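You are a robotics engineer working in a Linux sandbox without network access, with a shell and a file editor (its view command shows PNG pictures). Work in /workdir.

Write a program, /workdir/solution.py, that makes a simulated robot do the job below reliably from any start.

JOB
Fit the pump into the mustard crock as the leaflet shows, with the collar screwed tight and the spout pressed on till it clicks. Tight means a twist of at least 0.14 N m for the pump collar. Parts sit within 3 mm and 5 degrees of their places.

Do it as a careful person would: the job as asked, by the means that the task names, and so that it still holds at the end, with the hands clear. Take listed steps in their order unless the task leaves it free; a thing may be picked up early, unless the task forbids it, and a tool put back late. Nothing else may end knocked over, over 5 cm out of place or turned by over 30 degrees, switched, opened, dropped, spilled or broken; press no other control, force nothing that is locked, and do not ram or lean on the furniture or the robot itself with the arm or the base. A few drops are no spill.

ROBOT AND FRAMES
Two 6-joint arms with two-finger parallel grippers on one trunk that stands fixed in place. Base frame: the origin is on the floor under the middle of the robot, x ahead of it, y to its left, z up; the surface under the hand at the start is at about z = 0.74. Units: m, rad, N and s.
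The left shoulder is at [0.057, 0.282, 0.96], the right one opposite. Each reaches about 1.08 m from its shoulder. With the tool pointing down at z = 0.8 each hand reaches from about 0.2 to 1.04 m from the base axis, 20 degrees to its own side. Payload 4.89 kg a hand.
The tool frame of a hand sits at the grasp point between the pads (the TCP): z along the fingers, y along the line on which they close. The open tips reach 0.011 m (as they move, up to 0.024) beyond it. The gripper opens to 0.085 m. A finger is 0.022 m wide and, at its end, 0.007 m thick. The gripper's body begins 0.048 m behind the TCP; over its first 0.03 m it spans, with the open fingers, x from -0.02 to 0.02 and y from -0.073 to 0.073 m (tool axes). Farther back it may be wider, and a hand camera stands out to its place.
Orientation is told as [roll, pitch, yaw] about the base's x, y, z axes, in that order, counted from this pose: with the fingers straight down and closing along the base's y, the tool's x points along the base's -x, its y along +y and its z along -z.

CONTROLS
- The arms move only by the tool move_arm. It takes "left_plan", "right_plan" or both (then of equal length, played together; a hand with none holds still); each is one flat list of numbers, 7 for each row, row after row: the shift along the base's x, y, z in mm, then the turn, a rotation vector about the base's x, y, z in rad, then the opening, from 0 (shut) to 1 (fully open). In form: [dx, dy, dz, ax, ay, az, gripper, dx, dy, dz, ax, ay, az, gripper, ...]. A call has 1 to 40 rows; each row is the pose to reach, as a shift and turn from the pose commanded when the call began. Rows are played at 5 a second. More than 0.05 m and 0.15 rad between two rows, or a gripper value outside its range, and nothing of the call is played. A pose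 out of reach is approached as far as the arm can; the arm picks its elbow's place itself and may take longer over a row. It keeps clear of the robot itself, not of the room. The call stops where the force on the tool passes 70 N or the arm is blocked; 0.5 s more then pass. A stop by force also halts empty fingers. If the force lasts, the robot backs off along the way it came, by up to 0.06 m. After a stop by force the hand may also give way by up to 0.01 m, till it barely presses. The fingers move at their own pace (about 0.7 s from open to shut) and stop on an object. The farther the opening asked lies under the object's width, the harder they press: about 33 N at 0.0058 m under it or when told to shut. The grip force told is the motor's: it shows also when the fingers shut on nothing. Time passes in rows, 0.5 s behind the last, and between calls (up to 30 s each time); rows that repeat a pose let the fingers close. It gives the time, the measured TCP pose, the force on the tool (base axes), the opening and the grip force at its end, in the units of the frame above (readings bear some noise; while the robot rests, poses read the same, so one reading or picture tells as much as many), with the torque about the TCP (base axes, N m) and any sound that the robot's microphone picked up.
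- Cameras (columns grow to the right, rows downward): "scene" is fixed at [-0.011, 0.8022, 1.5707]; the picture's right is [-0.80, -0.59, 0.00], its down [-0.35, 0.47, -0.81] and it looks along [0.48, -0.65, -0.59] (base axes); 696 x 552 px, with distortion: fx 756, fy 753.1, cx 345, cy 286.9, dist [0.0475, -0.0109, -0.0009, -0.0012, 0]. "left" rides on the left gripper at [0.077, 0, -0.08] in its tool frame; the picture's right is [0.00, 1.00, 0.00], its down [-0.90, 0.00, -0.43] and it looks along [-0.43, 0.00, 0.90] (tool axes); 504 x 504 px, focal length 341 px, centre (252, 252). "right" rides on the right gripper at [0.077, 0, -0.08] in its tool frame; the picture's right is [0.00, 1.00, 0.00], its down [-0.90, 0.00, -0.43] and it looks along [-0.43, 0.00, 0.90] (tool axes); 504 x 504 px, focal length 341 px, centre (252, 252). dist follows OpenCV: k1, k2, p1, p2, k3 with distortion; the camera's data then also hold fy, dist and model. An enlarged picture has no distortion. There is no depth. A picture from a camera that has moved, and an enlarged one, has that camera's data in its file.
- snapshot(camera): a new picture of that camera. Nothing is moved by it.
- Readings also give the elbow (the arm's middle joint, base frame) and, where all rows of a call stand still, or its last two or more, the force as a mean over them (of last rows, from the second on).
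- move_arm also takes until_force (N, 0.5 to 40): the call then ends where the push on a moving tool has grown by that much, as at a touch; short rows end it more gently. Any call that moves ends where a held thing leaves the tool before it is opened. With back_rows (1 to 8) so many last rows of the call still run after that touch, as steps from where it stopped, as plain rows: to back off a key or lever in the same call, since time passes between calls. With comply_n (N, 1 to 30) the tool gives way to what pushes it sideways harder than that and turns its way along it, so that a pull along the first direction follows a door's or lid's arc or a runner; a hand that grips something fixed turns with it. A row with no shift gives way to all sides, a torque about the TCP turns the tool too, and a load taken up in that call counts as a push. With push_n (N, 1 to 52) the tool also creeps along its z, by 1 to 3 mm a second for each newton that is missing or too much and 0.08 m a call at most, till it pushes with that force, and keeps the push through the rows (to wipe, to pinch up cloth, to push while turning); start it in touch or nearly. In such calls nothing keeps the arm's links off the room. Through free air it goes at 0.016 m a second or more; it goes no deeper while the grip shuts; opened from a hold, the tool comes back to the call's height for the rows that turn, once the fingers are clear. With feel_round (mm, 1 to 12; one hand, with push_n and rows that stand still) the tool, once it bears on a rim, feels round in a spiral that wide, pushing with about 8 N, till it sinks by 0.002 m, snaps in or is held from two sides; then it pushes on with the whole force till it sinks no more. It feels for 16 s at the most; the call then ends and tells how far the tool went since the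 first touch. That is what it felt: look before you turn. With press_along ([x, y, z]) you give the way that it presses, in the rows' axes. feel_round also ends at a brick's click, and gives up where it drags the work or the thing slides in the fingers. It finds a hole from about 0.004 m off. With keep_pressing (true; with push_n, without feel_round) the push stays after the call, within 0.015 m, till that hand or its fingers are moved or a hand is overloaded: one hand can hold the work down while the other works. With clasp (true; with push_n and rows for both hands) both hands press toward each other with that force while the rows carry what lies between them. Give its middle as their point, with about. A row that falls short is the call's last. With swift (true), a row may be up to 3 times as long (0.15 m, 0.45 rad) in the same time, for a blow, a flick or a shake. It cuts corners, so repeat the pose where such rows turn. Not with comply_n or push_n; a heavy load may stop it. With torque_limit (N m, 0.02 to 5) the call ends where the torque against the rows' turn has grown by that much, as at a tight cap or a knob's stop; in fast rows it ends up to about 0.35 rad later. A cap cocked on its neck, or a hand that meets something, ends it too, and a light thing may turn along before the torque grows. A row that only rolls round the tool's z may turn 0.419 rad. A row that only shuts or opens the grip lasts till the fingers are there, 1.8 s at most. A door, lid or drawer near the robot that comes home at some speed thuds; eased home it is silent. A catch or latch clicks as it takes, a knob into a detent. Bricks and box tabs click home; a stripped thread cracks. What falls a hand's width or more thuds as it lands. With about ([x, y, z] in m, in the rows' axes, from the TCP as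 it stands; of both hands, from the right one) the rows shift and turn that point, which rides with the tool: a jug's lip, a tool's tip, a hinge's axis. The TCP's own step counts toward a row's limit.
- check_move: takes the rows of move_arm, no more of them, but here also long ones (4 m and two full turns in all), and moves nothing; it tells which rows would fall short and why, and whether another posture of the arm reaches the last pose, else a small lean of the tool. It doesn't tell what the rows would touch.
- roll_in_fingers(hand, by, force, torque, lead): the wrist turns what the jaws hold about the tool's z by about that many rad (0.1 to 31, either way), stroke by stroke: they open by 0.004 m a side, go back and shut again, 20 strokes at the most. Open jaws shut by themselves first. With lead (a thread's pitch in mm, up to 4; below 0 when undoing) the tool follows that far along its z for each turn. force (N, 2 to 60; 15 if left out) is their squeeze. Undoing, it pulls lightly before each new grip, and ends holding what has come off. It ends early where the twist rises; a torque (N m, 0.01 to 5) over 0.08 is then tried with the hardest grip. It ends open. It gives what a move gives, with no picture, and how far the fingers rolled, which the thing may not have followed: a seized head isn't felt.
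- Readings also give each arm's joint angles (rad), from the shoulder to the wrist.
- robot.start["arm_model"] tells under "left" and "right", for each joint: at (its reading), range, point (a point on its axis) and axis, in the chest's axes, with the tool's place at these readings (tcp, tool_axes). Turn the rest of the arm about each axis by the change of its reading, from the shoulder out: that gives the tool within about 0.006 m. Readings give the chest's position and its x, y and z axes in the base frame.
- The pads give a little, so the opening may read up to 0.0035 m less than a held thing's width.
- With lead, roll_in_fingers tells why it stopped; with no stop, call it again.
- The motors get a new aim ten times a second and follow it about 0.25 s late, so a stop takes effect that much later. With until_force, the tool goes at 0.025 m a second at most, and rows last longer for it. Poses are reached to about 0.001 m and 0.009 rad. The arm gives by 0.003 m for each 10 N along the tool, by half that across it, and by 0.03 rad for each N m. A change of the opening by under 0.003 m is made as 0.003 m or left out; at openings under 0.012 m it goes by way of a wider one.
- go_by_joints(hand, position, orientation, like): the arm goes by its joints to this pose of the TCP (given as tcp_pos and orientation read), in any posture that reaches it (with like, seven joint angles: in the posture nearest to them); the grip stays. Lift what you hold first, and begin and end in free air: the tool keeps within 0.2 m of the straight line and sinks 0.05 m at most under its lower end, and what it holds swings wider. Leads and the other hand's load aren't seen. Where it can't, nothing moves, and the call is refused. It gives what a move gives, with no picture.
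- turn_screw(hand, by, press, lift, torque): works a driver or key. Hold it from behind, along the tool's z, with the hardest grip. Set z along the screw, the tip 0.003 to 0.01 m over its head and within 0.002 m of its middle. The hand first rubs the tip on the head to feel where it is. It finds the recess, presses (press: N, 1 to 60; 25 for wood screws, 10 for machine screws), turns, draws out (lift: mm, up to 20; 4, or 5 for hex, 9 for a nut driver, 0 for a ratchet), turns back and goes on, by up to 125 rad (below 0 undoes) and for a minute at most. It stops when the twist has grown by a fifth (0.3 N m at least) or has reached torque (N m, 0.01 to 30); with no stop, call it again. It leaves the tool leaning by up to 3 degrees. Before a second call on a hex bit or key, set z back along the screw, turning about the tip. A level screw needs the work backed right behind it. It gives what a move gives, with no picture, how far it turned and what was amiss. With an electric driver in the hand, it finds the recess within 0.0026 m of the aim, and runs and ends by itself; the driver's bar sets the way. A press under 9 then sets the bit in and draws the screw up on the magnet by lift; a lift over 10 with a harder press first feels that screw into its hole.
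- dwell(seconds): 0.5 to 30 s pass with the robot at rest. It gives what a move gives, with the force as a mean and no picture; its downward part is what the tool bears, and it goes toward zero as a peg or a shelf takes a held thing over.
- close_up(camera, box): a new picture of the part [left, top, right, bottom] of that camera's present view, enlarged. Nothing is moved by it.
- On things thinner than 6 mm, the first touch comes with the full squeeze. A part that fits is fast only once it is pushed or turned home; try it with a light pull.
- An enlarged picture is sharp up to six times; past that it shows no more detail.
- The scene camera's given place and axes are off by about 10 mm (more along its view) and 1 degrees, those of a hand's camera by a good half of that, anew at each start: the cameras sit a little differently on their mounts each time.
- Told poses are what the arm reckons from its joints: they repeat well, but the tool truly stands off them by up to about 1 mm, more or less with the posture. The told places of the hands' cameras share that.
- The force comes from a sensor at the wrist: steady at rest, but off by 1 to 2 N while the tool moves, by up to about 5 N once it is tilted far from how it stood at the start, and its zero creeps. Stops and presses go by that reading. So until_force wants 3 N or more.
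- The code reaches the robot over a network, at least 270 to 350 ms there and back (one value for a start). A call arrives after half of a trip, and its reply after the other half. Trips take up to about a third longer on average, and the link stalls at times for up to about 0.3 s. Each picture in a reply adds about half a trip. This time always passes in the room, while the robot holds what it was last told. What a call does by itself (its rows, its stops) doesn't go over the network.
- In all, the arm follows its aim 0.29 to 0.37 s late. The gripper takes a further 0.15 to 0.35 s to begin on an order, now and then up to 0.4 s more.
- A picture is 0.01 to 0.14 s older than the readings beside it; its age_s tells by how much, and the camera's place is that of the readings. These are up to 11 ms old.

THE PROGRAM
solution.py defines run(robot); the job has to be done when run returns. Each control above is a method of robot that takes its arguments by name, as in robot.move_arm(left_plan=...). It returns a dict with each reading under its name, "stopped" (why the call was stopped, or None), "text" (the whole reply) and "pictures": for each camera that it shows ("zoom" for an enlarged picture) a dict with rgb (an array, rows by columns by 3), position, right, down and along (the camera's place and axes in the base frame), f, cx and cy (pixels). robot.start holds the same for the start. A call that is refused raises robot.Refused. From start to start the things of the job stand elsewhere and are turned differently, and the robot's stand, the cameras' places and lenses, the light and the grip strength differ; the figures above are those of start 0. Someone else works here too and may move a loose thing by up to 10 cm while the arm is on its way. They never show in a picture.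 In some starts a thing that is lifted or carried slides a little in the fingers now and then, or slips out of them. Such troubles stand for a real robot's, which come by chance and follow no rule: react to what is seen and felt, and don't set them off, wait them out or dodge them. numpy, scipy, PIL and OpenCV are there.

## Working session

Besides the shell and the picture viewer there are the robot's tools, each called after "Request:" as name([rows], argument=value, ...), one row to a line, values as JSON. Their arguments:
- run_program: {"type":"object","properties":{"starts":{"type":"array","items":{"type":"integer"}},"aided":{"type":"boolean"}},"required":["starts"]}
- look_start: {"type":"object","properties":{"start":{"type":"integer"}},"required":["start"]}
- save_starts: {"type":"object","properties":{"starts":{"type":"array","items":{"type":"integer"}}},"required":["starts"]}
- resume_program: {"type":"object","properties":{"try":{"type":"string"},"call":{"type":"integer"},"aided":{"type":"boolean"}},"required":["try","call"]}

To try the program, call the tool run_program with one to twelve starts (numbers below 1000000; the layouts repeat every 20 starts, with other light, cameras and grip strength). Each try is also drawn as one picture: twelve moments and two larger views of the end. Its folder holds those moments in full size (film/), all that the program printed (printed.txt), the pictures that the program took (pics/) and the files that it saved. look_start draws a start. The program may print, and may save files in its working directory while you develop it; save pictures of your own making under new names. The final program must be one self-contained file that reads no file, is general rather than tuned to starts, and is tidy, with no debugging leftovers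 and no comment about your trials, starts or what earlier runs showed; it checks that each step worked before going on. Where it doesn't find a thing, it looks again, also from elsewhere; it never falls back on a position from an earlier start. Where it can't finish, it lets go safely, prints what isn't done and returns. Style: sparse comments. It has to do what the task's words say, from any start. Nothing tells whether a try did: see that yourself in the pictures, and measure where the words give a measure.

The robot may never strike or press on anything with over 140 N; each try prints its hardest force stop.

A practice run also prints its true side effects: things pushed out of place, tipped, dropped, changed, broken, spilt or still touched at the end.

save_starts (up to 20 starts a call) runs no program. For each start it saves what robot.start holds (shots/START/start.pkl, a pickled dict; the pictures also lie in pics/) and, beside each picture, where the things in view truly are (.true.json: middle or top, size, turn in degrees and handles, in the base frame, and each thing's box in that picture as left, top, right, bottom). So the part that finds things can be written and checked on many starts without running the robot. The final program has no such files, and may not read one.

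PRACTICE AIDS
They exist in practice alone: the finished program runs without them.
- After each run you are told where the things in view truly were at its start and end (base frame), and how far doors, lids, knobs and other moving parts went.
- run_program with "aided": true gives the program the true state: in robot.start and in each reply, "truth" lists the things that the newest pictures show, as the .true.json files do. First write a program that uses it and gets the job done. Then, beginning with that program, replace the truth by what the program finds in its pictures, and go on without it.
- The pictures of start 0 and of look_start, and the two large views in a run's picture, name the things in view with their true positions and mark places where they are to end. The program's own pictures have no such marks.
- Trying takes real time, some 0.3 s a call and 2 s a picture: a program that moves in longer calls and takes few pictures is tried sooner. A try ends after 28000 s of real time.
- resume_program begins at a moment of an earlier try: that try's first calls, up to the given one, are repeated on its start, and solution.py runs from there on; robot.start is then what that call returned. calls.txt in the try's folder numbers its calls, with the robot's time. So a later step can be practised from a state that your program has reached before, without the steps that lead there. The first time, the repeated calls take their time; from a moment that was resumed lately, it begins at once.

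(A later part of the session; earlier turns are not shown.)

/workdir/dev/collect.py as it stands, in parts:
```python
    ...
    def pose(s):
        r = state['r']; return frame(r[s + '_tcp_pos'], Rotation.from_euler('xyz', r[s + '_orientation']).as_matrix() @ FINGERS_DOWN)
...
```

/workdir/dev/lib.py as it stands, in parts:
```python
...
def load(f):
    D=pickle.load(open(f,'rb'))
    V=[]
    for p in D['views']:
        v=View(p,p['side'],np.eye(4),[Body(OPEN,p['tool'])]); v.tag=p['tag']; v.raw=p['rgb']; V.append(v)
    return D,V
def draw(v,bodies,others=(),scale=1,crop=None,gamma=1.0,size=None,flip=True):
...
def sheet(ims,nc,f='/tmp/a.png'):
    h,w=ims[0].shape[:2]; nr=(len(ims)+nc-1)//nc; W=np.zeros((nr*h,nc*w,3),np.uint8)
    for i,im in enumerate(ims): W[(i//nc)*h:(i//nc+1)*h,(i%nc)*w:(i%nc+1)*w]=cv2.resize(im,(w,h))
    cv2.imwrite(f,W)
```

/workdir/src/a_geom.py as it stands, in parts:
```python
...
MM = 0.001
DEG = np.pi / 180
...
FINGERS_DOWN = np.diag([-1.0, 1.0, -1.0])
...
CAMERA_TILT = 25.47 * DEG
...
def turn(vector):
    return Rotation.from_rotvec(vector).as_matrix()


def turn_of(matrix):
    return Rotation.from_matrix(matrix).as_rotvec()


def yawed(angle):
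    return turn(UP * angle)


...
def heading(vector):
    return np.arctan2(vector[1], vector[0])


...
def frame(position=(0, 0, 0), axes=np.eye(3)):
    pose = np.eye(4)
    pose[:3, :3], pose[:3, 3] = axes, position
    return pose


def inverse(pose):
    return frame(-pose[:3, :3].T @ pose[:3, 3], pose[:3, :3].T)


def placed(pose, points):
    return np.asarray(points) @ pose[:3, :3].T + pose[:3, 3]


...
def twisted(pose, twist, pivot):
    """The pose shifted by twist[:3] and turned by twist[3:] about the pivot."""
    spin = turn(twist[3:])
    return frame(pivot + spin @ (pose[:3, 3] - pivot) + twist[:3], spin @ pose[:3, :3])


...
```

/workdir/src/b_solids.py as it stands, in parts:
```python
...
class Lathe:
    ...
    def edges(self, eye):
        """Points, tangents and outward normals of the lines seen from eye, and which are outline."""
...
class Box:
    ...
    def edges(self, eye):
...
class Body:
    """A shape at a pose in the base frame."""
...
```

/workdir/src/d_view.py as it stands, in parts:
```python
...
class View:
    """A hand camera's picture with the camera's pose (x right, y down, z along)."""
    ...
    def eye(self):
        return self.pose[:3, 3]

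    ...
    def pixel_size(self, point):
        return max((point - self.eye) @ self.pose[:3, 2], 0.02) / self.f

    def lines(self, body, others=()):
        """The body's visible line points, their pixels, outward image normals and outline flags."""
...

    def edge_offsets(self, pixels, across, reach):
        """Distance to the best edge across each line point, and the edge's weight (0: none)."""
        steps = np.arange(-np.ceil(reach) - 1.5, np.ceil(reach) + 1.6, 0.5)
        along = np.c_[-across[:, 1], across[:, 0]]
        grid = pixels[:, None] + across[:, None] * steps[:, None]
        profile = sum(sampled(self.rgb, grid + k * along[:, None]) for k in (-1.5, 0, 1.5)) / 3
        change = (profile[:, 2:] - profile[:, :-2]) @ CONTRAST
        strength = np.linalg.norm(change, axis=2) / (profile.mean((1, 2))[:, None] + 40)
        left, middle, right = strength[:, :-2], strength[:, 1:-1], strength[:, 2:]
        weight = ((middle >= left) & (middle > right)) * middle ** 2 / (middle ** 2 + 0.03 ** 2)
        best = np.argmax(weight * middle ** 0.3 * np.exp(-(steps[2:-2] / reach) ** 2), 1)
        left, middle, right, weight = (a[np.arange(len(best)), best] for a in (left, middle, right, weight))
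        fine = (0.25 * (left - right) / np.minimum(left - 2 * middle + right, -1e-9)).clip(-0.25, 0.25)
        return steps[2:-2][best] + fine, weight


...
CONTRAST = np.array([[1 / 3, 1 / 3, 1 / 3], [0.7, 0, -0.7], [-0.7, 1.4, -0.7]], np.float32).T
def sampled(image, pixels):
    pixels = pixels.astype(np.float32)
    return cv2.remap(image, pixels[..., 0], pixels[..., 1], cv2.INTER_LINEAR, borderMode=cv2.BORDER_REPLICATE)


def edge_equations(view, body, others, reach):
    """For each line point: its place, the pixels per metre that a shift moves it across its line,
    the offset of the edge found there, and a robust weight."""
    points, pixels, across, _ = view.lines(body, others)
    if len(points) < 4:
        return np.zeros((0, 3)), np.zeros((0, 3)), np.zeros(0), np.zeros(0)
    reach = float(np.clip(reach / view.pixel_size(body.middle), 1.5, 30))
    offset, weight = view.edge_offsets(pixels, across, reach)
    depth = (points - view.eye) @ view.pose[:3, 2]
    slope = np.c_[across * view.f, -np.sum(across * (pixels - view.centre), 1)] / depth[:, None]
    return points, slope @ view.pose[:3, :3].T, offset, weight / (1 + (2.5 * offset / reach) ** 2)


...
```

View /tmp/a.png

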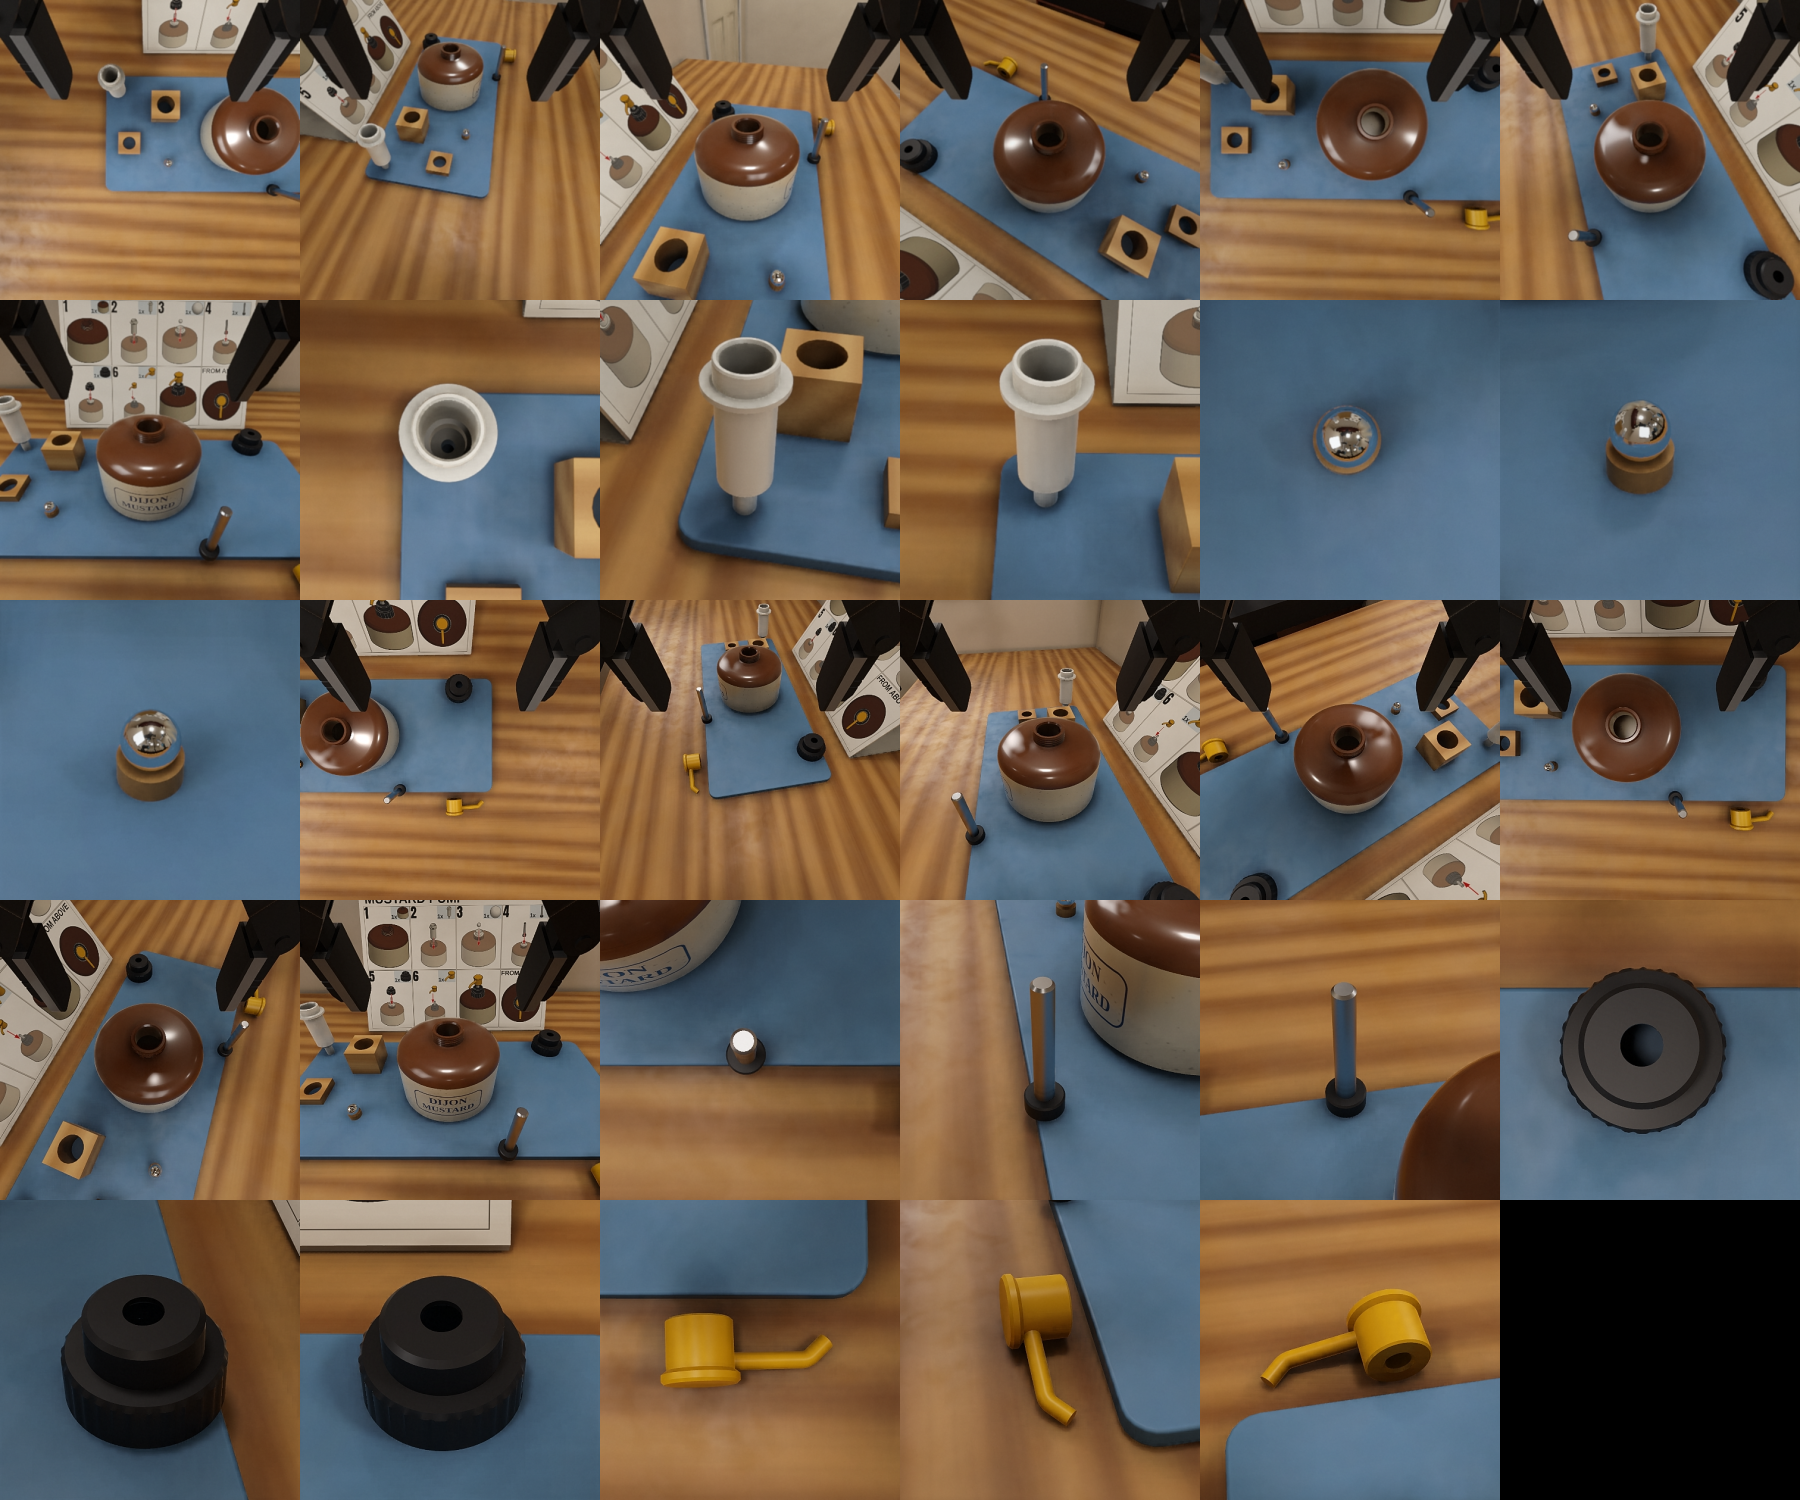

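```bash
cd /workdir && cat > dev/t3.py <<'E'
import json,glob
for s in range(20):
    T={}
    for f in glob.glob(f'shots/{s}/pics/*.true.json'):
        for t in json.load(open(f))['things']: T[t['name']]=t
    c=T['mustard crock']['centre']; o=f'{s:2d} C {c[0]:.3f} {c[1]:+.3f}'
    for n,k in (('pump barrel','B'),('pump plunger','P'),('pump collar','C'),('pump spout','S'),('mustard pump leaflet','L')):
        t=T.get(n)
        o+= f" | {k} {1000*(t['centre'][0]-c[0]):4.0f} {1000*(t['centre'][1]-c[1]):4.0f}"+(f" t{t['tilt']}" if t['tilt'] else '')+(f" y{t['yaw']:.0f}" if k=='L' or t['tilt'] else '') if t else f' | {k} -'
    print(o)
E
python3 dev/t3.py
```

```text
 0 C 0.592 -0.015 | B   65  195 | P  -66  244 | C   46 -176 | S  -83 -195 | L -
 1 C 0.592 -0.015 | B   33  227 | P -185  163 t94 y70 | C   75 -130 | S  -21 -183 | L  242   78 y-92
 2 C 0.592 -0.015 | B   31  277 | P -109  180 | C   51 -251 | S  -53 -192 | L  248   47 y-86
 3 C 0.592 -0.115 | B   99  145 | P  -53  253 | C   39 -211 | S -107 -148 | L  241   54 y-90
 4 C 0.642 +0.035 | B    0  172 | P -106  120 | C   60 -245 | S -120 -217 | L -
 5 C 0.642 -0.065 | B    4  291 | P -182  -22 t94 y-93 | C   56 -129 | S  -81 -136 | L  251  -42 y-86
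 6 C 0.592 +0.085 | B   -4  280 | P  -74  222 | C   31 -182 | S  -60 -202 | L  257   46 y-94
 7 C 0.592 -0.015 | B   90  223 | P -185   61 t94 y70 | C   36 -159 | S  -97 -207 | L -
 8 C 0.642 -0.065 | B   97  189 | P  -13  132 | C  106 -138 | S  -45 -130 | L -
 9 C 0.592 +0.035 | B   83  242 | P -114  -76 | C   96 -199 | S -147 -212 t86 y-70 | L -
10 C 0.642 +0.035 | B   28  243 | P -112  174 | C   96 -195 | S  -56 -189 | L  255   47 y-91
11 C 0.592 -0.065 | B   54  258 | P  -79  218 | C   92 -202 | S -162   64 t86 y-96 | L -
12 C 0.592 -0.015 | B   17  283 | P -106  169 | C   41 -203 | S -116 -153 | L -
13 C 0.592 -0.015 | B   25  192 | P  -50  266 | C   32 -169 | S -100 -160 | L -
14 C 0.642 -0.065 | B   42  285 | P -116  -92 | C   47 -248 | S  -53 -236 | L -
15 C 0.642 +0.035 | B  108  141 | P  -55  225 | C   68 -175 | S  -37 -282 | L  261   17 y-88
16 C 0.592 -0.015 | B  106  147 | P -179    6 t94 y-99 | C   94 -121 | S -134 -244 t38 y1 | L  260  100 y-90
17 C 0.592 -0.065 | B   34  222 | P -113  114 | C  -13 -188 | S -155    7 t86 y-110 | L  272    2 y-87
18 C 0.642 +0.035 | B   65  238 | P  -24  134 | C   11 -258 | S  -85 -239 | L -
19 C 0.592 -0.015 | B   87  247 | P   -6  182 | C   62 -208 | S  -43 -152 | L  259  -57 y-83
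```

```bash
cd /workdir && cat > dev/t2.py <<'E'
exec(open('/workdir/dev/lib.py').read())
ims=[]
for s in range(20):
    S=pickle.load(open(f'shots/{s}/start.pkl','rb'))
    for c in ('left','right'): ims.append(cv2.resize(S['pictures'][c]['rgb'][::-1,::-1,::-1],(220,220),interpolation=cv2.INTER_AREA))
    if s<20: print(s,S['left_tcp_pos'],S['right_tcp_pos'],S['chest position'][:2],end='; ')
sheet(ims,8)
E
python3 dev/t2.py
```

```text
0 [0.5458, 0.2768, 1.1209] [0.5254, -0.1951, 1.1252] [-0.0001, 0.0001]; 1 [0.6092, 0.3585, 1.0787] [0.5222, -0.2011, 1.0901] [-0.0, 0.0001]; 2 [0.4942, 0.2644, 1.082] [0.6296, -0.1906, 1.0553] [-0.0001, 0.0]; 3 [0.5525, 0.0932, 1.0649] [0.607, -0.4488, 1.0699] [-0.0001, 0.0001]; 4 [0.649, 0.3811, 1.0504] [0.5824, -0.259, 1.1013] [0.0, -0.0]; 5 [0.5552, 0.2148, 1.1197] [0.6933, -0.4101, 1.0684] [-0.0, -0.0001]; 6 [0.5202, 0.4038, 1.0445] [0.5499, -0.1072, 1.0613] [-0.0001, 0.0]; 7 [0.5713, 0.2838, 1.0814] [0.5318, -0.1766, 1.1264] [-0.0, 0.0002]; 8 [0.5759, 0.2227, 1.0705] [0.5175, -0.2153, 1.082] [0.0001, -0.0]; 9 [0.5723, 0.3421, 1.0806] [0.5249, -0.1962, 1.0962] [0.0002, -0.0001]; 10 [0.6471, 0.3494, 1.0583] [0.5322, -0.1757, 1.1208] [-0.0002, 0.0]; 11 [0.4924, 0.267, 1.1051] [0.5182, -0.2133, 1.0915] [-0.0001, -0.0]; 12 [0.6391, 0.3454, 1.1122] [0.5307, -0.1803, 1.1266] [-0.0001, 0.0001]; 13 [0.5049, 0.244, 1.1277] [0.5405, -0.1476, 1.1048] [-0.0, -0.0002]; 14 [0.5384, 0.1594, 1.0436] [0.5148, -0.307, 1.0465] [-0.0, 0.0001]; 15 [0.6053, 0.2655, 1.0855] [0.5409, -0.1459, 1.0901] [0.0001, -0.0001]; 16 [0.5858, 0.2093, 1.135] [0.5111, -0.2302, 1.1232] [-0.0003, 0.0]; 17 [0.5537, 0.2643, 1.0687] [0.6385, -0.2778, 1.0311] [0.0001, 0.0001]; 18 [0.5082, 0.2363, 1.111] [0.5419, -0.1435, 1.0643] [0.0001, 0.0001]; 19 [0.6411, 0.2835, 1.0779] [0.5705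, -0.2205, 1.1222] [0.0, 0.0001]; 
```

View /tmp/a.png

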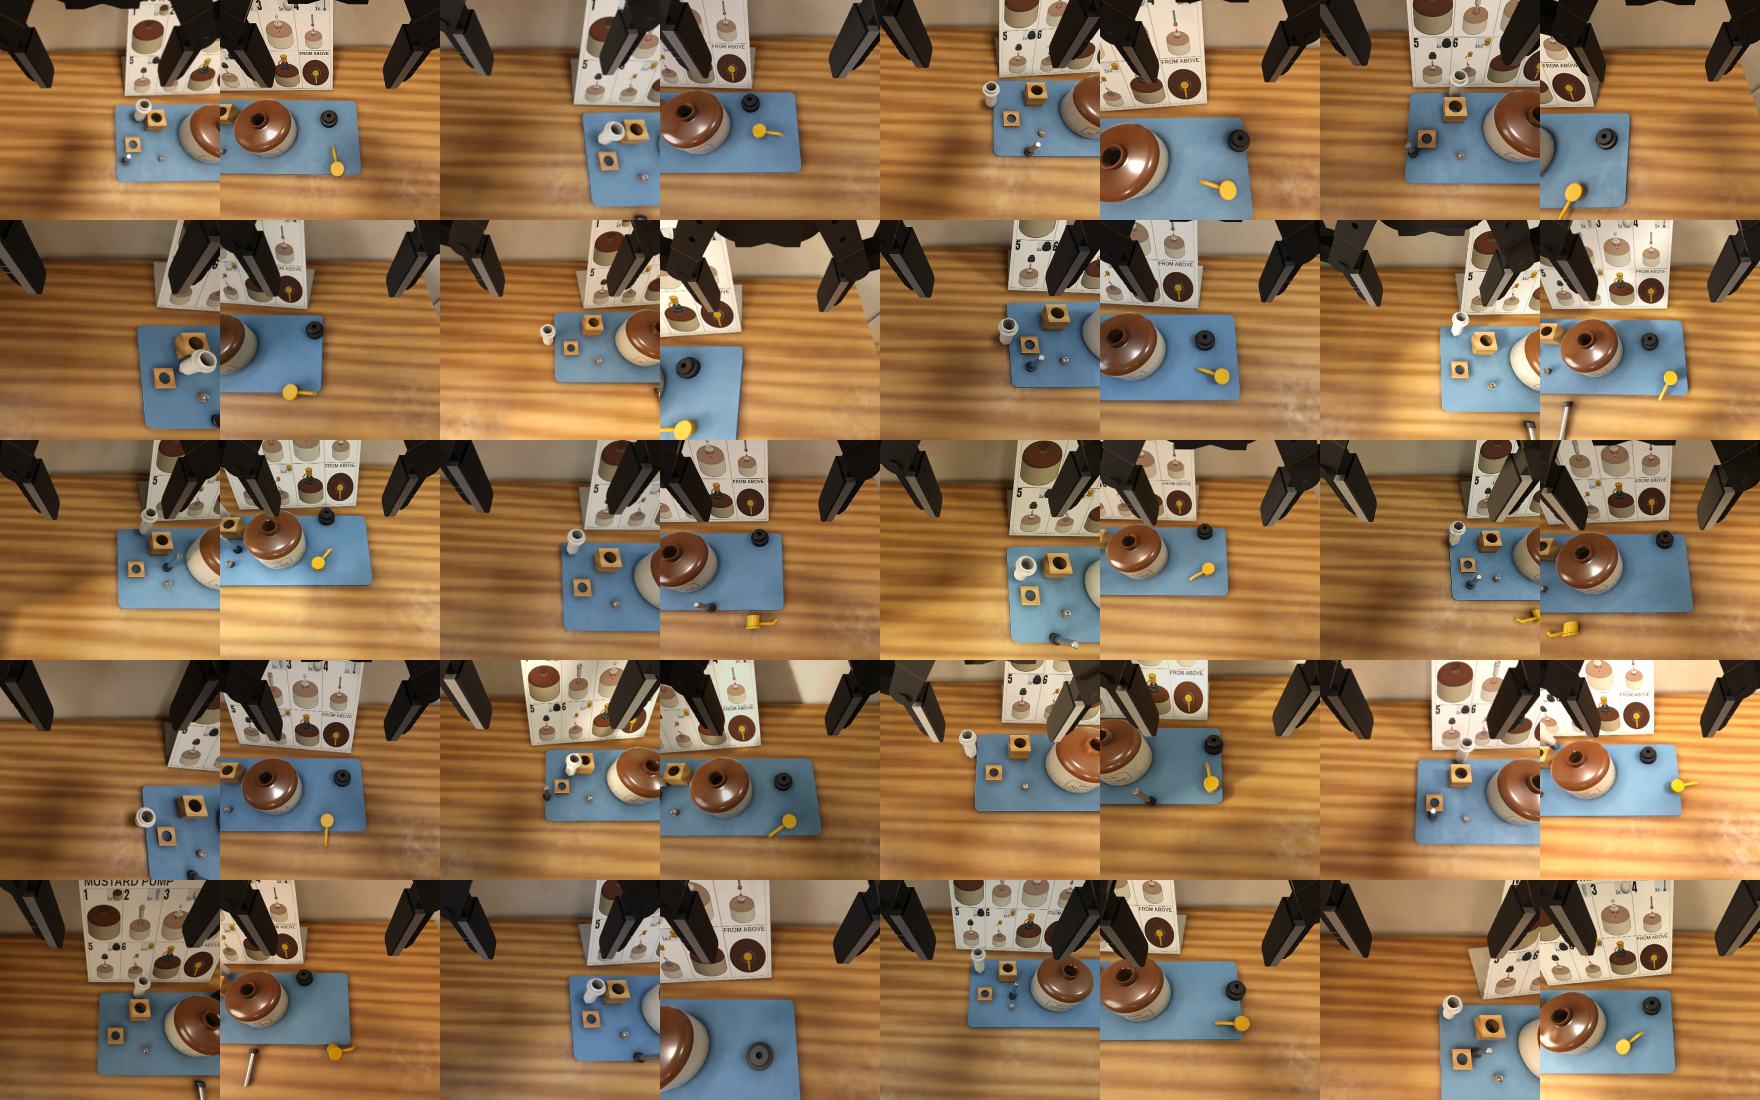

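```bash
cd /workdir && cat > dev/t2.py <<'E'
exec(open('/workdir/dev/lib.py').read())
import json
np.set_printoptions(precision=4,suppress=True,linewidth=200)
ims=[]
for s in range(20):
    S=pickle.load(open(f'shots/{s}/start.pkl','rb'))
    o=f'{s}'
    for c in ('left','right'):
        p=S['pictures'][c]; T=frame(S[c+'_tcp_pos'],Rotation.from_euler('xyz',S[c+'_orientation']).as_matrix()@FINGERS_DOWN)
        v=View(p,c,np.eye(4),[]); M=inverse(T)@v.pose
        o+=f"  f{p['f']:.0f} c{p['cx']:.0f},{p['cy']:.0f} {p['rgb'].shape[:2]} {M[:3,3]} {np.arctan2(-M[0,2],M[2,2])/DEG:.1f} {'dist' in p}"
    print(o)
    p=S['pictures']['right']
    for t in json.load(open(glob.glob(f'shots/{s}/pics/*right.true.json')[0]))['things']:
        if t['name']=='pump collar':
            b=t['box']; cx,cy=(b[0]+b[2])//2,(b[1]+b[3])//2
            im=cv2.getRectSubPix(p['rgb'],(90,90),(cx,cy)); ims.append(cv2.resize(((im/255.)**0.6*255).astype(np.uint8)[::-1,::-1,::-1],(160,160),interpolation=cv2.INTER_CUBIC))
sheet(ims,10)
print(p.keys())
E
python3 dev/t2.py
```

```text
0  f341 c252,252 (504, 504) [ 0.0764 -0.     -0.0801] 25.5 False  f341 c252,252 (504, 504) [ 0.0773 -0.0001 -0.0807] 25.5 False
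1  f341 c252,252 (504, 504) [ 0.0767  0.0006 -0.0803] 25.5 False  f341 c252,252 (504, 504) [ 0.0765 -0.0001 -0.0808] 25.4 False
2  f341 c252,252 (504, 504) [ 0.0762 -0.     -0.0801] 25.4 False  f341 c252,252 (504, 504) [ 0.0775 -0.     -0.0806] 25.5 False
3  f341 c252,252 (504, 504) [ 0.0762  0.0004 -0.0803] 25.4 False  f341 c252,252 (504, 504) [ 0.0768 -0.0003 -0.0811] 25.4 False
4  f341 c252,252 (504, 504) [ 0.0762  0.0007 -0.0801] 25.4 False  f341 c252,252 (504, 504) [ 0.0769 -0.0005 -0.0807] 25.5 False
5  f341 c252,252 (504, 504) [ 0.0775  0.001  -0.0805] 25.5 False  f341 c252,252 (504, 504) [ 0.072  -0.0003 -0.0696] 25.5 False
6  f341 c252,252 (504, 504) [ 0.0773 -0.0003 -0.0801] 25.4 False  f341 c252,252 (504, 504) [ 0.0771  0.0003 -0.0808] 25.5 False
7  f341 c252,252 (504, 504) [ 0.0777 -0.     -0.0802] 25.5 False  f341 c252,252 (504, 504) [ 0.0765  0.0001 -0.081 ] 25.5 False
8  f341 c252,252 (504, 504) [ 0.0771 -0.0006 -0.0801] 25.5 False  f341 c252,252 (504, 504) [ 0.0772  0.0003 -0.0804] 25.5 False
9  f341 c252,252 (504, 504) [ 0.0767 -0.0004 -0.08  ] 25.5 False  f341 c252,252 (504, 504) [ 0.0771 -0.0002 -0.0808] 25.4 False
10  f341 c252,252 (504, 504) [ 0.0778  0.     -0.0802] 25.6 False  f341 c252,252 (504, 504) [ 0.0766  0.0002 -0.081 ] 25.5 False
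11  f341 c252,252 (504, 504) [ 0.0774 -0.0005 -0.0804] 25.4 False  f341 c252,252 (504, 504) [ 0.0794  0.0002 -0.0795] 25.5 False
12  f341 c252,252 (504, 504) [ 0.0775  0.     -0.0805] 25.6 False  f341 c252,252 (504, 504) [ 0.0766  0.     -0.081 ] 25.5 False
13  f341 c252,252 (504, 504) [ 0.0762  0.     -0.0804] 25.5 False  f341 c252,252 (504, 504) [ 0.0772 -0.0005 -0.0809] 25.5 False
14  f341 c252,252 (504, 504) [ 0.0766 -0.0003 -0.0804] 25.4 False  f341 c252,252 (504, 504) [ 0.0771 -0.0001 -0.081 ] 25.4 False
15  f341 c252,252 (504, 504) [ 0.076   0.0001 -0.0802] 25.5 False  f341 c252,252 (504, 504) [ 0.0772 -0.0004 -0.0809] 25.5 False
16  f341 c252,252 (504, 504) [ 0.0772  0.0007 -0.0804] 25.4 False  f341 c252,252 (504, 504) [ 0.0766  0.0002 -0.0809] 25.4 False
17  f341 c252,252 (504, 504) [ 0.0769 -0.0008 -0.0806] 25.5 False  f341 c252,252 (504, 504) [ 0.0771  0.0004 -0.0808] 25.5 False
18  f341 c252,252 (504, 504) [ 0.0774  0.0003 -0.0803] 25.5 False  f341 c252,252 (504, 504) [ 0.0765  0.     -0.0805] 25.5 False
19  f341 c252,252 (504, 504) [ 0.0763 -0.0001 -0.0802] 25.5 False  f341 c252,252 (504, 504) [ 0.0772  0.     -0.0806] 25.5 False
dict_keys(['position', 'right', 'down', 'along', 'f', 'cx', 'cy', 'age_s', 'rgb'])
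```

View /tmp/a.png

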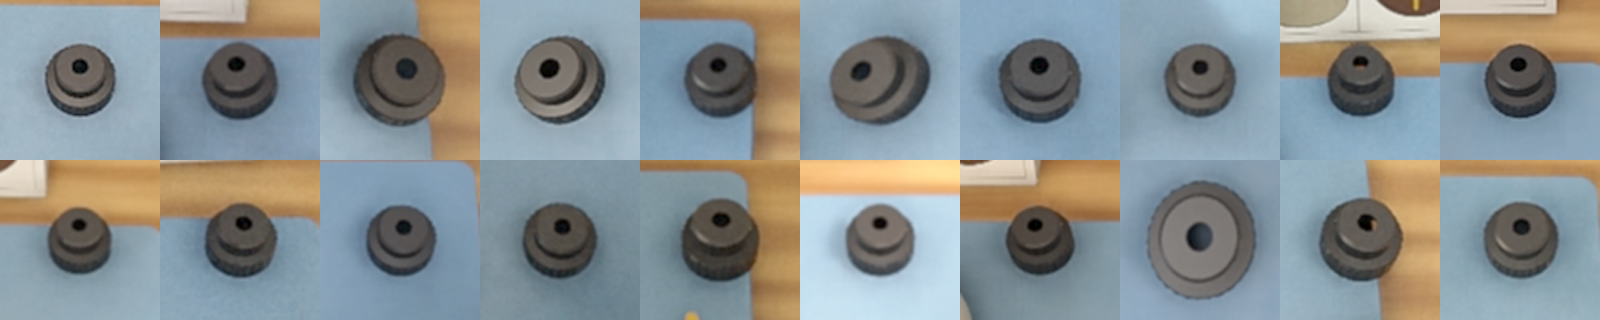

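```bash
cd /workdir && cat > dev/t2.py <<'E'
exec(open('/workdir/dev/lib.py').read())
np.set_printoptions(precision=2,suppress=True,linewidth=200)
D,V=load('runs/011_start9/data.pkl')
for p,v in list(zip(D['views'],V))[:20]:
    M=inverse(p['tool'])@v.told
    print(v.side[0],v.tag,M[:3,3]*1000,turn_of(M[:3,:3])/DEG, 'base',p['tool'][:3,:3]@(M[:3,3]-[0.077,0,-0.0805])*1000,p['age_s'])
S=pickle.load(open(f'shots/5/start.pkl','rb'))
print(S['right_tcp_pos'],S['right_orientation'],{k:v for k,v in S['pictures']['right'].items() if k!='rgb'}, S['right_joint angles'])
print(open(glob.glob('shots/5/pics/*right.json')[0]).read())
E
python3 dev/t2.py
```

```text
l survey [ 76.9   -0.21 -80.21] [-19.87 -20.12  88.42] base [-0.03 -0.21 -0.3 ] 0.102
l survey [ 76.31   0.15 -80.16] [-20.06 -20.11  88.36] base [ 0.28 -0.7  -0.23] 0.096
l cal [ 76.65   0.02 -79.82] [-20.07 -20.05  88.39] base [ 0.12 -0.59 -0.48] 0.111
l cal [ 77.13   0.64 -80.47] [-20.15 -19.97  88.47] base [ 0.43 -0.49 -0.03] 0.104
l cal [ 76.62  -0.53 -80.26] [-19.93 -20.01  88.53] base [ 0.24 -0.53 -0.37] 0.103
l cal [ 77.26  -0.48 -79.96] [-19.92 -19.9   88.51] base [ 0.36 -0.41 -0.54] 0.097
l cal [ 76.2   -0.7  -80.16] [-19.78 -20.02  88.38] base [ 0.87 -0.7   0.02] 0.113
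l pump barrel [ 77.15  -0.8  -80.36] [-19.92 -20.01  88.49] base [-0.19 -0.8  -0.08] 0.096
l pump barrel [ 76.13   0.26 -79.97] [-19.97 -20.1   88.4 ] base [ 0.43 -0.94 -0.21] 0.088
l pump barrel [ 76.51  -0.46 -80.  ] [-19.86 -20.03  88.39] base [ 0.6  -0.46 -0.36] 0.103
l valve ball [ 76.55  -0.27 -80.23] [-19.82 -20.01  88.41] base [ 0.33 -0.27 -0.41] 0.095
l valve ball [ 76.28   0.43 -80.35] [-19.93 -20.1   88.37] base [ 0.55 -0.64  0.09] 0.091
l valve ball [ 76.22  -0.59 -80.21] [-19.82 -20.04  88.39] base [ 0.83 -0.59 -0.08] 0.087
r survey [ 77.45  -0.07 -80.17] [-19.97 -19.99  88.48] base [-0.55 -0.07 -0.11] 0.103
r survey [ 77.01   0.48 -80.47] [-19.93 -19.86  88.5 ] base [-0.48  0.08 -0.03] 0.097
r cal [ 76.61   0.35 -80.79] [-19.9  -19.86  88.44] base [-0.31  0.29  0.42] 0.102
r cal [ 76.5    0.17 -80.67] [-20.03 -19.92  88.49] base [-0.52  0.11  0.17] 0.109
r cal [ 77.49  -0.39 -80.48] [-19.92 -20.01  88.39] base [-0.45 -0.4   0.19] 0.107
r cal [ 77.13  -0.42 -80.58] [-19.99 -20.13  88.47] base [-0.44 -0.02  0.08] 0.091
r cal [ 77.3    0.23 -80.55] [-19.88 -20.07  88.43] base [-0.29  0.23 -0.08] 0.085
[0.6933, -0.4101, 1.0684] [0.0, 0.0, 0.002] {'position': array([ 0.62, -0.41,  1.14]), 'right': array([-0.,  1., -0.]), 'down': array([0.9 , 0.  , 0.43]), 'along': array([ 0.43, -0.  , -0.9 ]), 'f': 341.1, 'cx': 252.0, 'cy': 252.0, 'age_s': 0.017} [-0.197, 0.312, 0.0, 1.396, 1.709, 1.571, -0.199]
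{"position": [0.6213, -0.4105, 1.138], "right": [-0.0016, 1.0, -0.0015], "down": [0.9025, 0.002, 0.4306], "along": [0.4306, -0.0007, -0.9026], "f": 341.1, "cx": 252.0, "cy": 252.0, "age_s": 0.017}
```

```bash
cd /workdir && python3 - <<'E'
import re
s=open('src/d_view.py').read()
s=s[:s.index('def edge_equations')]
s=s.replace('''    def edge_offsets(self''','''    def grain(self, blur):
        """Thin edges as a field of doubled normal angles; broad streaks cancel out."""
        if blur not in self.layers:
            level = cv2.GaussianBlur(self.rgb.mean(2), (0, 0), 2)[..., None] + 40
            image = self.rgb @ CONTRAST
            dx, dy = (cv2.Sobel(image, cv2.CV_32F, *order) / 4 / level for order in ((1, 0), (0, 1)))
            power = np.sum(dx * dx + dy * dy, 2, keepdims=True)
            field = np.dstack([np.sum(dx * dx - dy * dy, 2), np.sum(2 * dx * dy, 2)]) / (power + 0.15 ** 2)
            field = cv2.GaussianBlur(field, (0, 0), blur) - cv2.GaussianBlur(field, (0, 0), 3 * blur + 3)
            self.layers[blur] = field * np.hypot(1, blur / 1.5)
        return self.layers[blur]

    def best_shift(self, pixels, across, reach):
        """The picture shift that lays the lines best on edges."""
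        steps = np.arange(-reach, reach + 1.0)
        shifts = np.stack(np.meshgrid(steps, steps), -1).reshape(-1, 2)
        score = np.sum(sampled(self.grain(1), pixels + shifts[:, None]) * doubled(across), (1, 2))
        return shifts[np.argmax(score)]

    def edge_offsets(self''')
s+='''def doubled(across):
    return np.c_[across[:, 0] ** 2 - across[:, 1] ** 2, 2 * across[:, 0] * across[:, 1]]


def edge_equations(view, body, others, reach):
    """For each line point: its place, the way in which a shift moves it across its line in the
    picture, the offset (m) of the edge found there, and a robust weight."""
    points, pixels, across, _ = view.lines(body, others)
    if len(points) < 4:
        return np.zeros((0, 3)), np.zeros((0, 3)), np.zeros(0), np.zeros(0)
    scale = view.pixel_size(body.middle)
    reach = float(np.clip(reach / scale, 1.5, 30))
    offset, weight = view.edge_offsets(pixels, across, reach)
    depth = (points - view.eye) @ view.pose[:3, 2]
    slope = np.c_[across * view.f, -np.sum(across * (pixels - view.centre), 1)] / depth[:, None]
    return points, scale * slope @ view.pose[:3, :3].T, scale * offset, weight / (1 + (2.5 * offset / reach) ** 2)


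def twist_rows(points, slope, pivot):
    return np.c_[slope, np.cross(points - pivot, slope)]
'''
open('src/d_view.py','w').write(s)
E
cat > src/e_fit.py <<'E'


# ---------------------------------------------------------------- fitting shapes to pictures

VIEW_SLACK = np.array([0.3 * MM] * 3 + [0.03 * DEG] * 3)
MOUNT_SLACK = np.array([8 * MM] * 3 + [0.8 * DEG] * 3)


def adjust(views, bodies, slacks, reaches, others=(), mounts=None):
    """Lays the bodies' lines on the pictures' edges. A slack tells how far a body may be from its
    given pose (shift, then turn). Each view's pose gives a little, and with mounts, so do those."""
    sides = sorted(mounts or ())
    slack = np.concatenate([*slacks, *[VIEW_SLACK] * len(views), *[MOUNT_SLACK] * len(sides)])
    state = np.zeros(len(slack))
    blocks = state.reshape(-1, 6)
    bases = [view.pose for view in views]
    for reach in reaches:
        matrix, vector = np.diag(slack ** -2.0), -state / slack ** 2
        for v, view in enumerate(views):
            for b, body in enumerate(bodies):
                around = [other for other in (*bodies, *others) if other is not body]
                points, slope, offset, weight = edge_equations(view, body, around, reach * MM)
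                rows = np.zeros((len(points), len(blocks), 6))
                rows[:, b] = twist_rows(points, slope, body.middle)
                camera = -twist_rows(placed(inverse(view.pose), points), slope @ view.pose[:3, :3], 0)
                rows[:, len(bodies) + v] = camera
                if sides:
                    rows[:, sides.index(view.side) - len(sides)] = camera
                rows = rows.reshape(len(points), len(slack))
                noise = np.hypot(0.25 * MM, 0.6 * view.pixel_size(body.middle))
                matrix += (rows.T * weight) @ rows / noise ** 2
                vector += (rows.T * weight) @ offset / noise ** 2
        step = np.linalg.solve(matrix, vector)
        state += step
        bodies = [Body(body.shape, twisted(body.pose, twist, body.middle))
                  for body, twist in zip(bodies, step.reshape(-1, 6))]
        for v, view in enumerate(views):
            shared = blocks[sides.index(view.side) - len(sides)] if sides else np.zeros(6)
            view.pose = bases[v] @ motion(shared) @ motion(blocks[len(bodies) + v])
    for side in sides:
        mounts[side] = mounts[side] @ motion(blocks[sides.index(side) - len(sides)])
    adjust.blocks = blocks
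    return bodies


def motion(twist):
    return frame(twist[:3], turn(twist[3:]))
E
cat > dev/cal.py <<'E'
exec(open('/workdir/dev/lib.py').read())
np.set_printoptions(precision=2,suppress=True,linewidth=200)
NOM=frame([0.077,0,-0.0805],turn([0,-CAMERA_TILT,0])@yawed(np.pi/2))
def calib(D,V,use_tool,verbose=False):
    c=D['truth']['mustard crock']['centre']
    if use_tool:
        for p,v in zip(D['views'],V): v.told=p['tool']@NOM; v.pose=v.told.copy()
    bodies=[Body(CROCK,frame([c[0],c[1],0.752])),Body(BOARD,frame([c[0],c[1],0.752]))]
    cv=[v for v in V if v.tag in('cal','survey')]
    mounts={'left':np.eye(4),'right':np.eye(4)}
    for v in cv:
        _,px,ac,_=v.lines(bodies[0]); s=v.best_shift(px,ac,20); v.pose=v.pose@motion(np.r_[-s*v.pixel_size(bodies[0].middle),0,0,0,0]); v.s=s
    # first: free views
    global VIEW_SLACK
    keep=VIEW_SLACK; VIEW_SLACK=MOUNT_SLACK
    adjust(cv,bodies,[np.full(6,1e-6)]*2,(6,4,3,2,2))
    VIEW_SLACK=keep
    for s in mounts:
        Ms=[inverse(v.told)@v.pose for v in cv if v.side==s]
        mounts[s]=motion(np.median([np.r_[M[:3,3],turn_of(M[:3,:3])] for M in Ms],0))
    for k in range(2):
        for v in cv: v.pose=v.told@mounts[v.side]
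        sl=[np.r_[[5*MM]*3,1e-5,1e-5,1e-5],np.r_[[5*MM]*3,1e-5,1e-5,0.02]]
        bodies=adjust(cv,bodies,sl,(3,2,1.5,1.5,1),mounts=mounts)
    if verbose:
        print('crock',(bodies[0].pose[:3,3]-[c[0],c[1],0.752])/MM,'board',(bodies[1].pose[:3,3]-[c[0],c[1],0.752])/MM,heading(bodies[1].pose[:3,0])/DEG,'view rms',np.sqrt((adjust.blocks[2:-2]**2).mean(0))*np.r_[[1e3]*3,[57]*3])
        for s in mounts: print('  ',s,mounts[s][:3,3]/MM,turn_of(mounts[s][:3,:3])/DEG)
    for v in V:
        if v not in cv: v.pose=v.told@mounts[v.side]
    return bodies,mounts,cv
if __name__=='__main__':
  for st in (7,8,9,16):
    for ut in (0,1):
        D,V=load(f'runs/011_start{st}/data.pkl'); t=time.time()
        b,m,cv=calib(D,V,ut,True)
    print(time.time()-t)
  sheet([draw(v,b,size=600) for v in cv[2:8]],3)
E
python3 dev/cal.py
```

```text
crock [0.34 2.19 1.15] board [0.53 2.01 0.36] 0.23901865000440434 view rms [0.17 0.22 0.25 0.02 0.01 0.02]
   left [ 1.63  3.87 -1.32] [-0.01  0.53 -0.12]
   right [0.96 0.75 0.4 ] [-0.08  0.28 -0.78]
crock [-0.27  1.65  0.3 ] board [-0.21  1.36 -0.34] 0.20681667551819255 view rms [0.18 0.2  0.15 0.01 0.01 0.02]
   left [3.85 3.07 0.46] [ 0.03 -0.38 -0.39]
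   right [1.01 0.63 0.75] [-0.11  0.33 -0.78]
1.648430585861206
crock [-0.4  -0.45  2.05] board [0.93 4.45 6.77] -0.07678135175549636 view rms [0.14 0.13 0.21 0.02 0.02 0.01]
   left [ 1.78 -4.45 -6.04] [-0.22  0.21  0.17]
   right [ 0.83 -4.19 -5.63] [0.4  0.02 0.35]
crock [ 0.02 -0.05  1.19] board [0.09 1.5  0.88] -0.060982783418533575 view rms [0.13 0.16 0.29 0.01 0.01 0.01]
   left [-0.11 -4.97 -6.47] [-0.28  0.55  0.07]
   right [ 2.99 -6.45 -4.46] [ 0.11 -0.35  0.02]
1.5660994052886963
crock [ 0.25 -1.35  0.96] board [ 0.15 -1.59  0.32] -0.2263883284709693 view rms [0.21 0.24 0.28 0.03 0.02 0.02]
   left [ 1.   -3.41  3.66] [ 0.13 -0.48 -0.41]
   right [-7.5   0.28 -2.72] [0.08 0.67 0.19]
crock [ 0.07 -0.17  0.86] board [ 0.03 -0.08  0.11] -0.07882446347364913 view rms [0.18 0.26 0.19 0.02 0.01 0.02]
   left [ 0.72 -3.73  4.04] [ 0.09 -0.45 -0.46]
   right [-5.48  0.55 -2.84] [0.11 0.57 0.08]
2.0678822994232178
crock [-0.04  0.21  1.24] board [-0.28  0.13  0.07] -0.03610751371582775 view rms [0.18 0.24 0.19 0.02 0.02 0.02]
   left [ 9.72 -6.24  8.27] [0.05 0.21 0.18]
   right [-1.11 -3.46 -3.03] [ 0.11  0.89 -0.17]
crock [ 0.21 -0.03  0.65] board [ 0.14  0.03 -0.49] -0.027571285731698304 view rms [0.25 0.34 0.25 0.03 0.02 0.02]
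   left [ 9.78 -6.71  8.96] [0.02 0.23 0.18]
   right [-1.32 -3.57 -2.56] [ 0.07  0.91 -0.17]
1.8396334648132324
```

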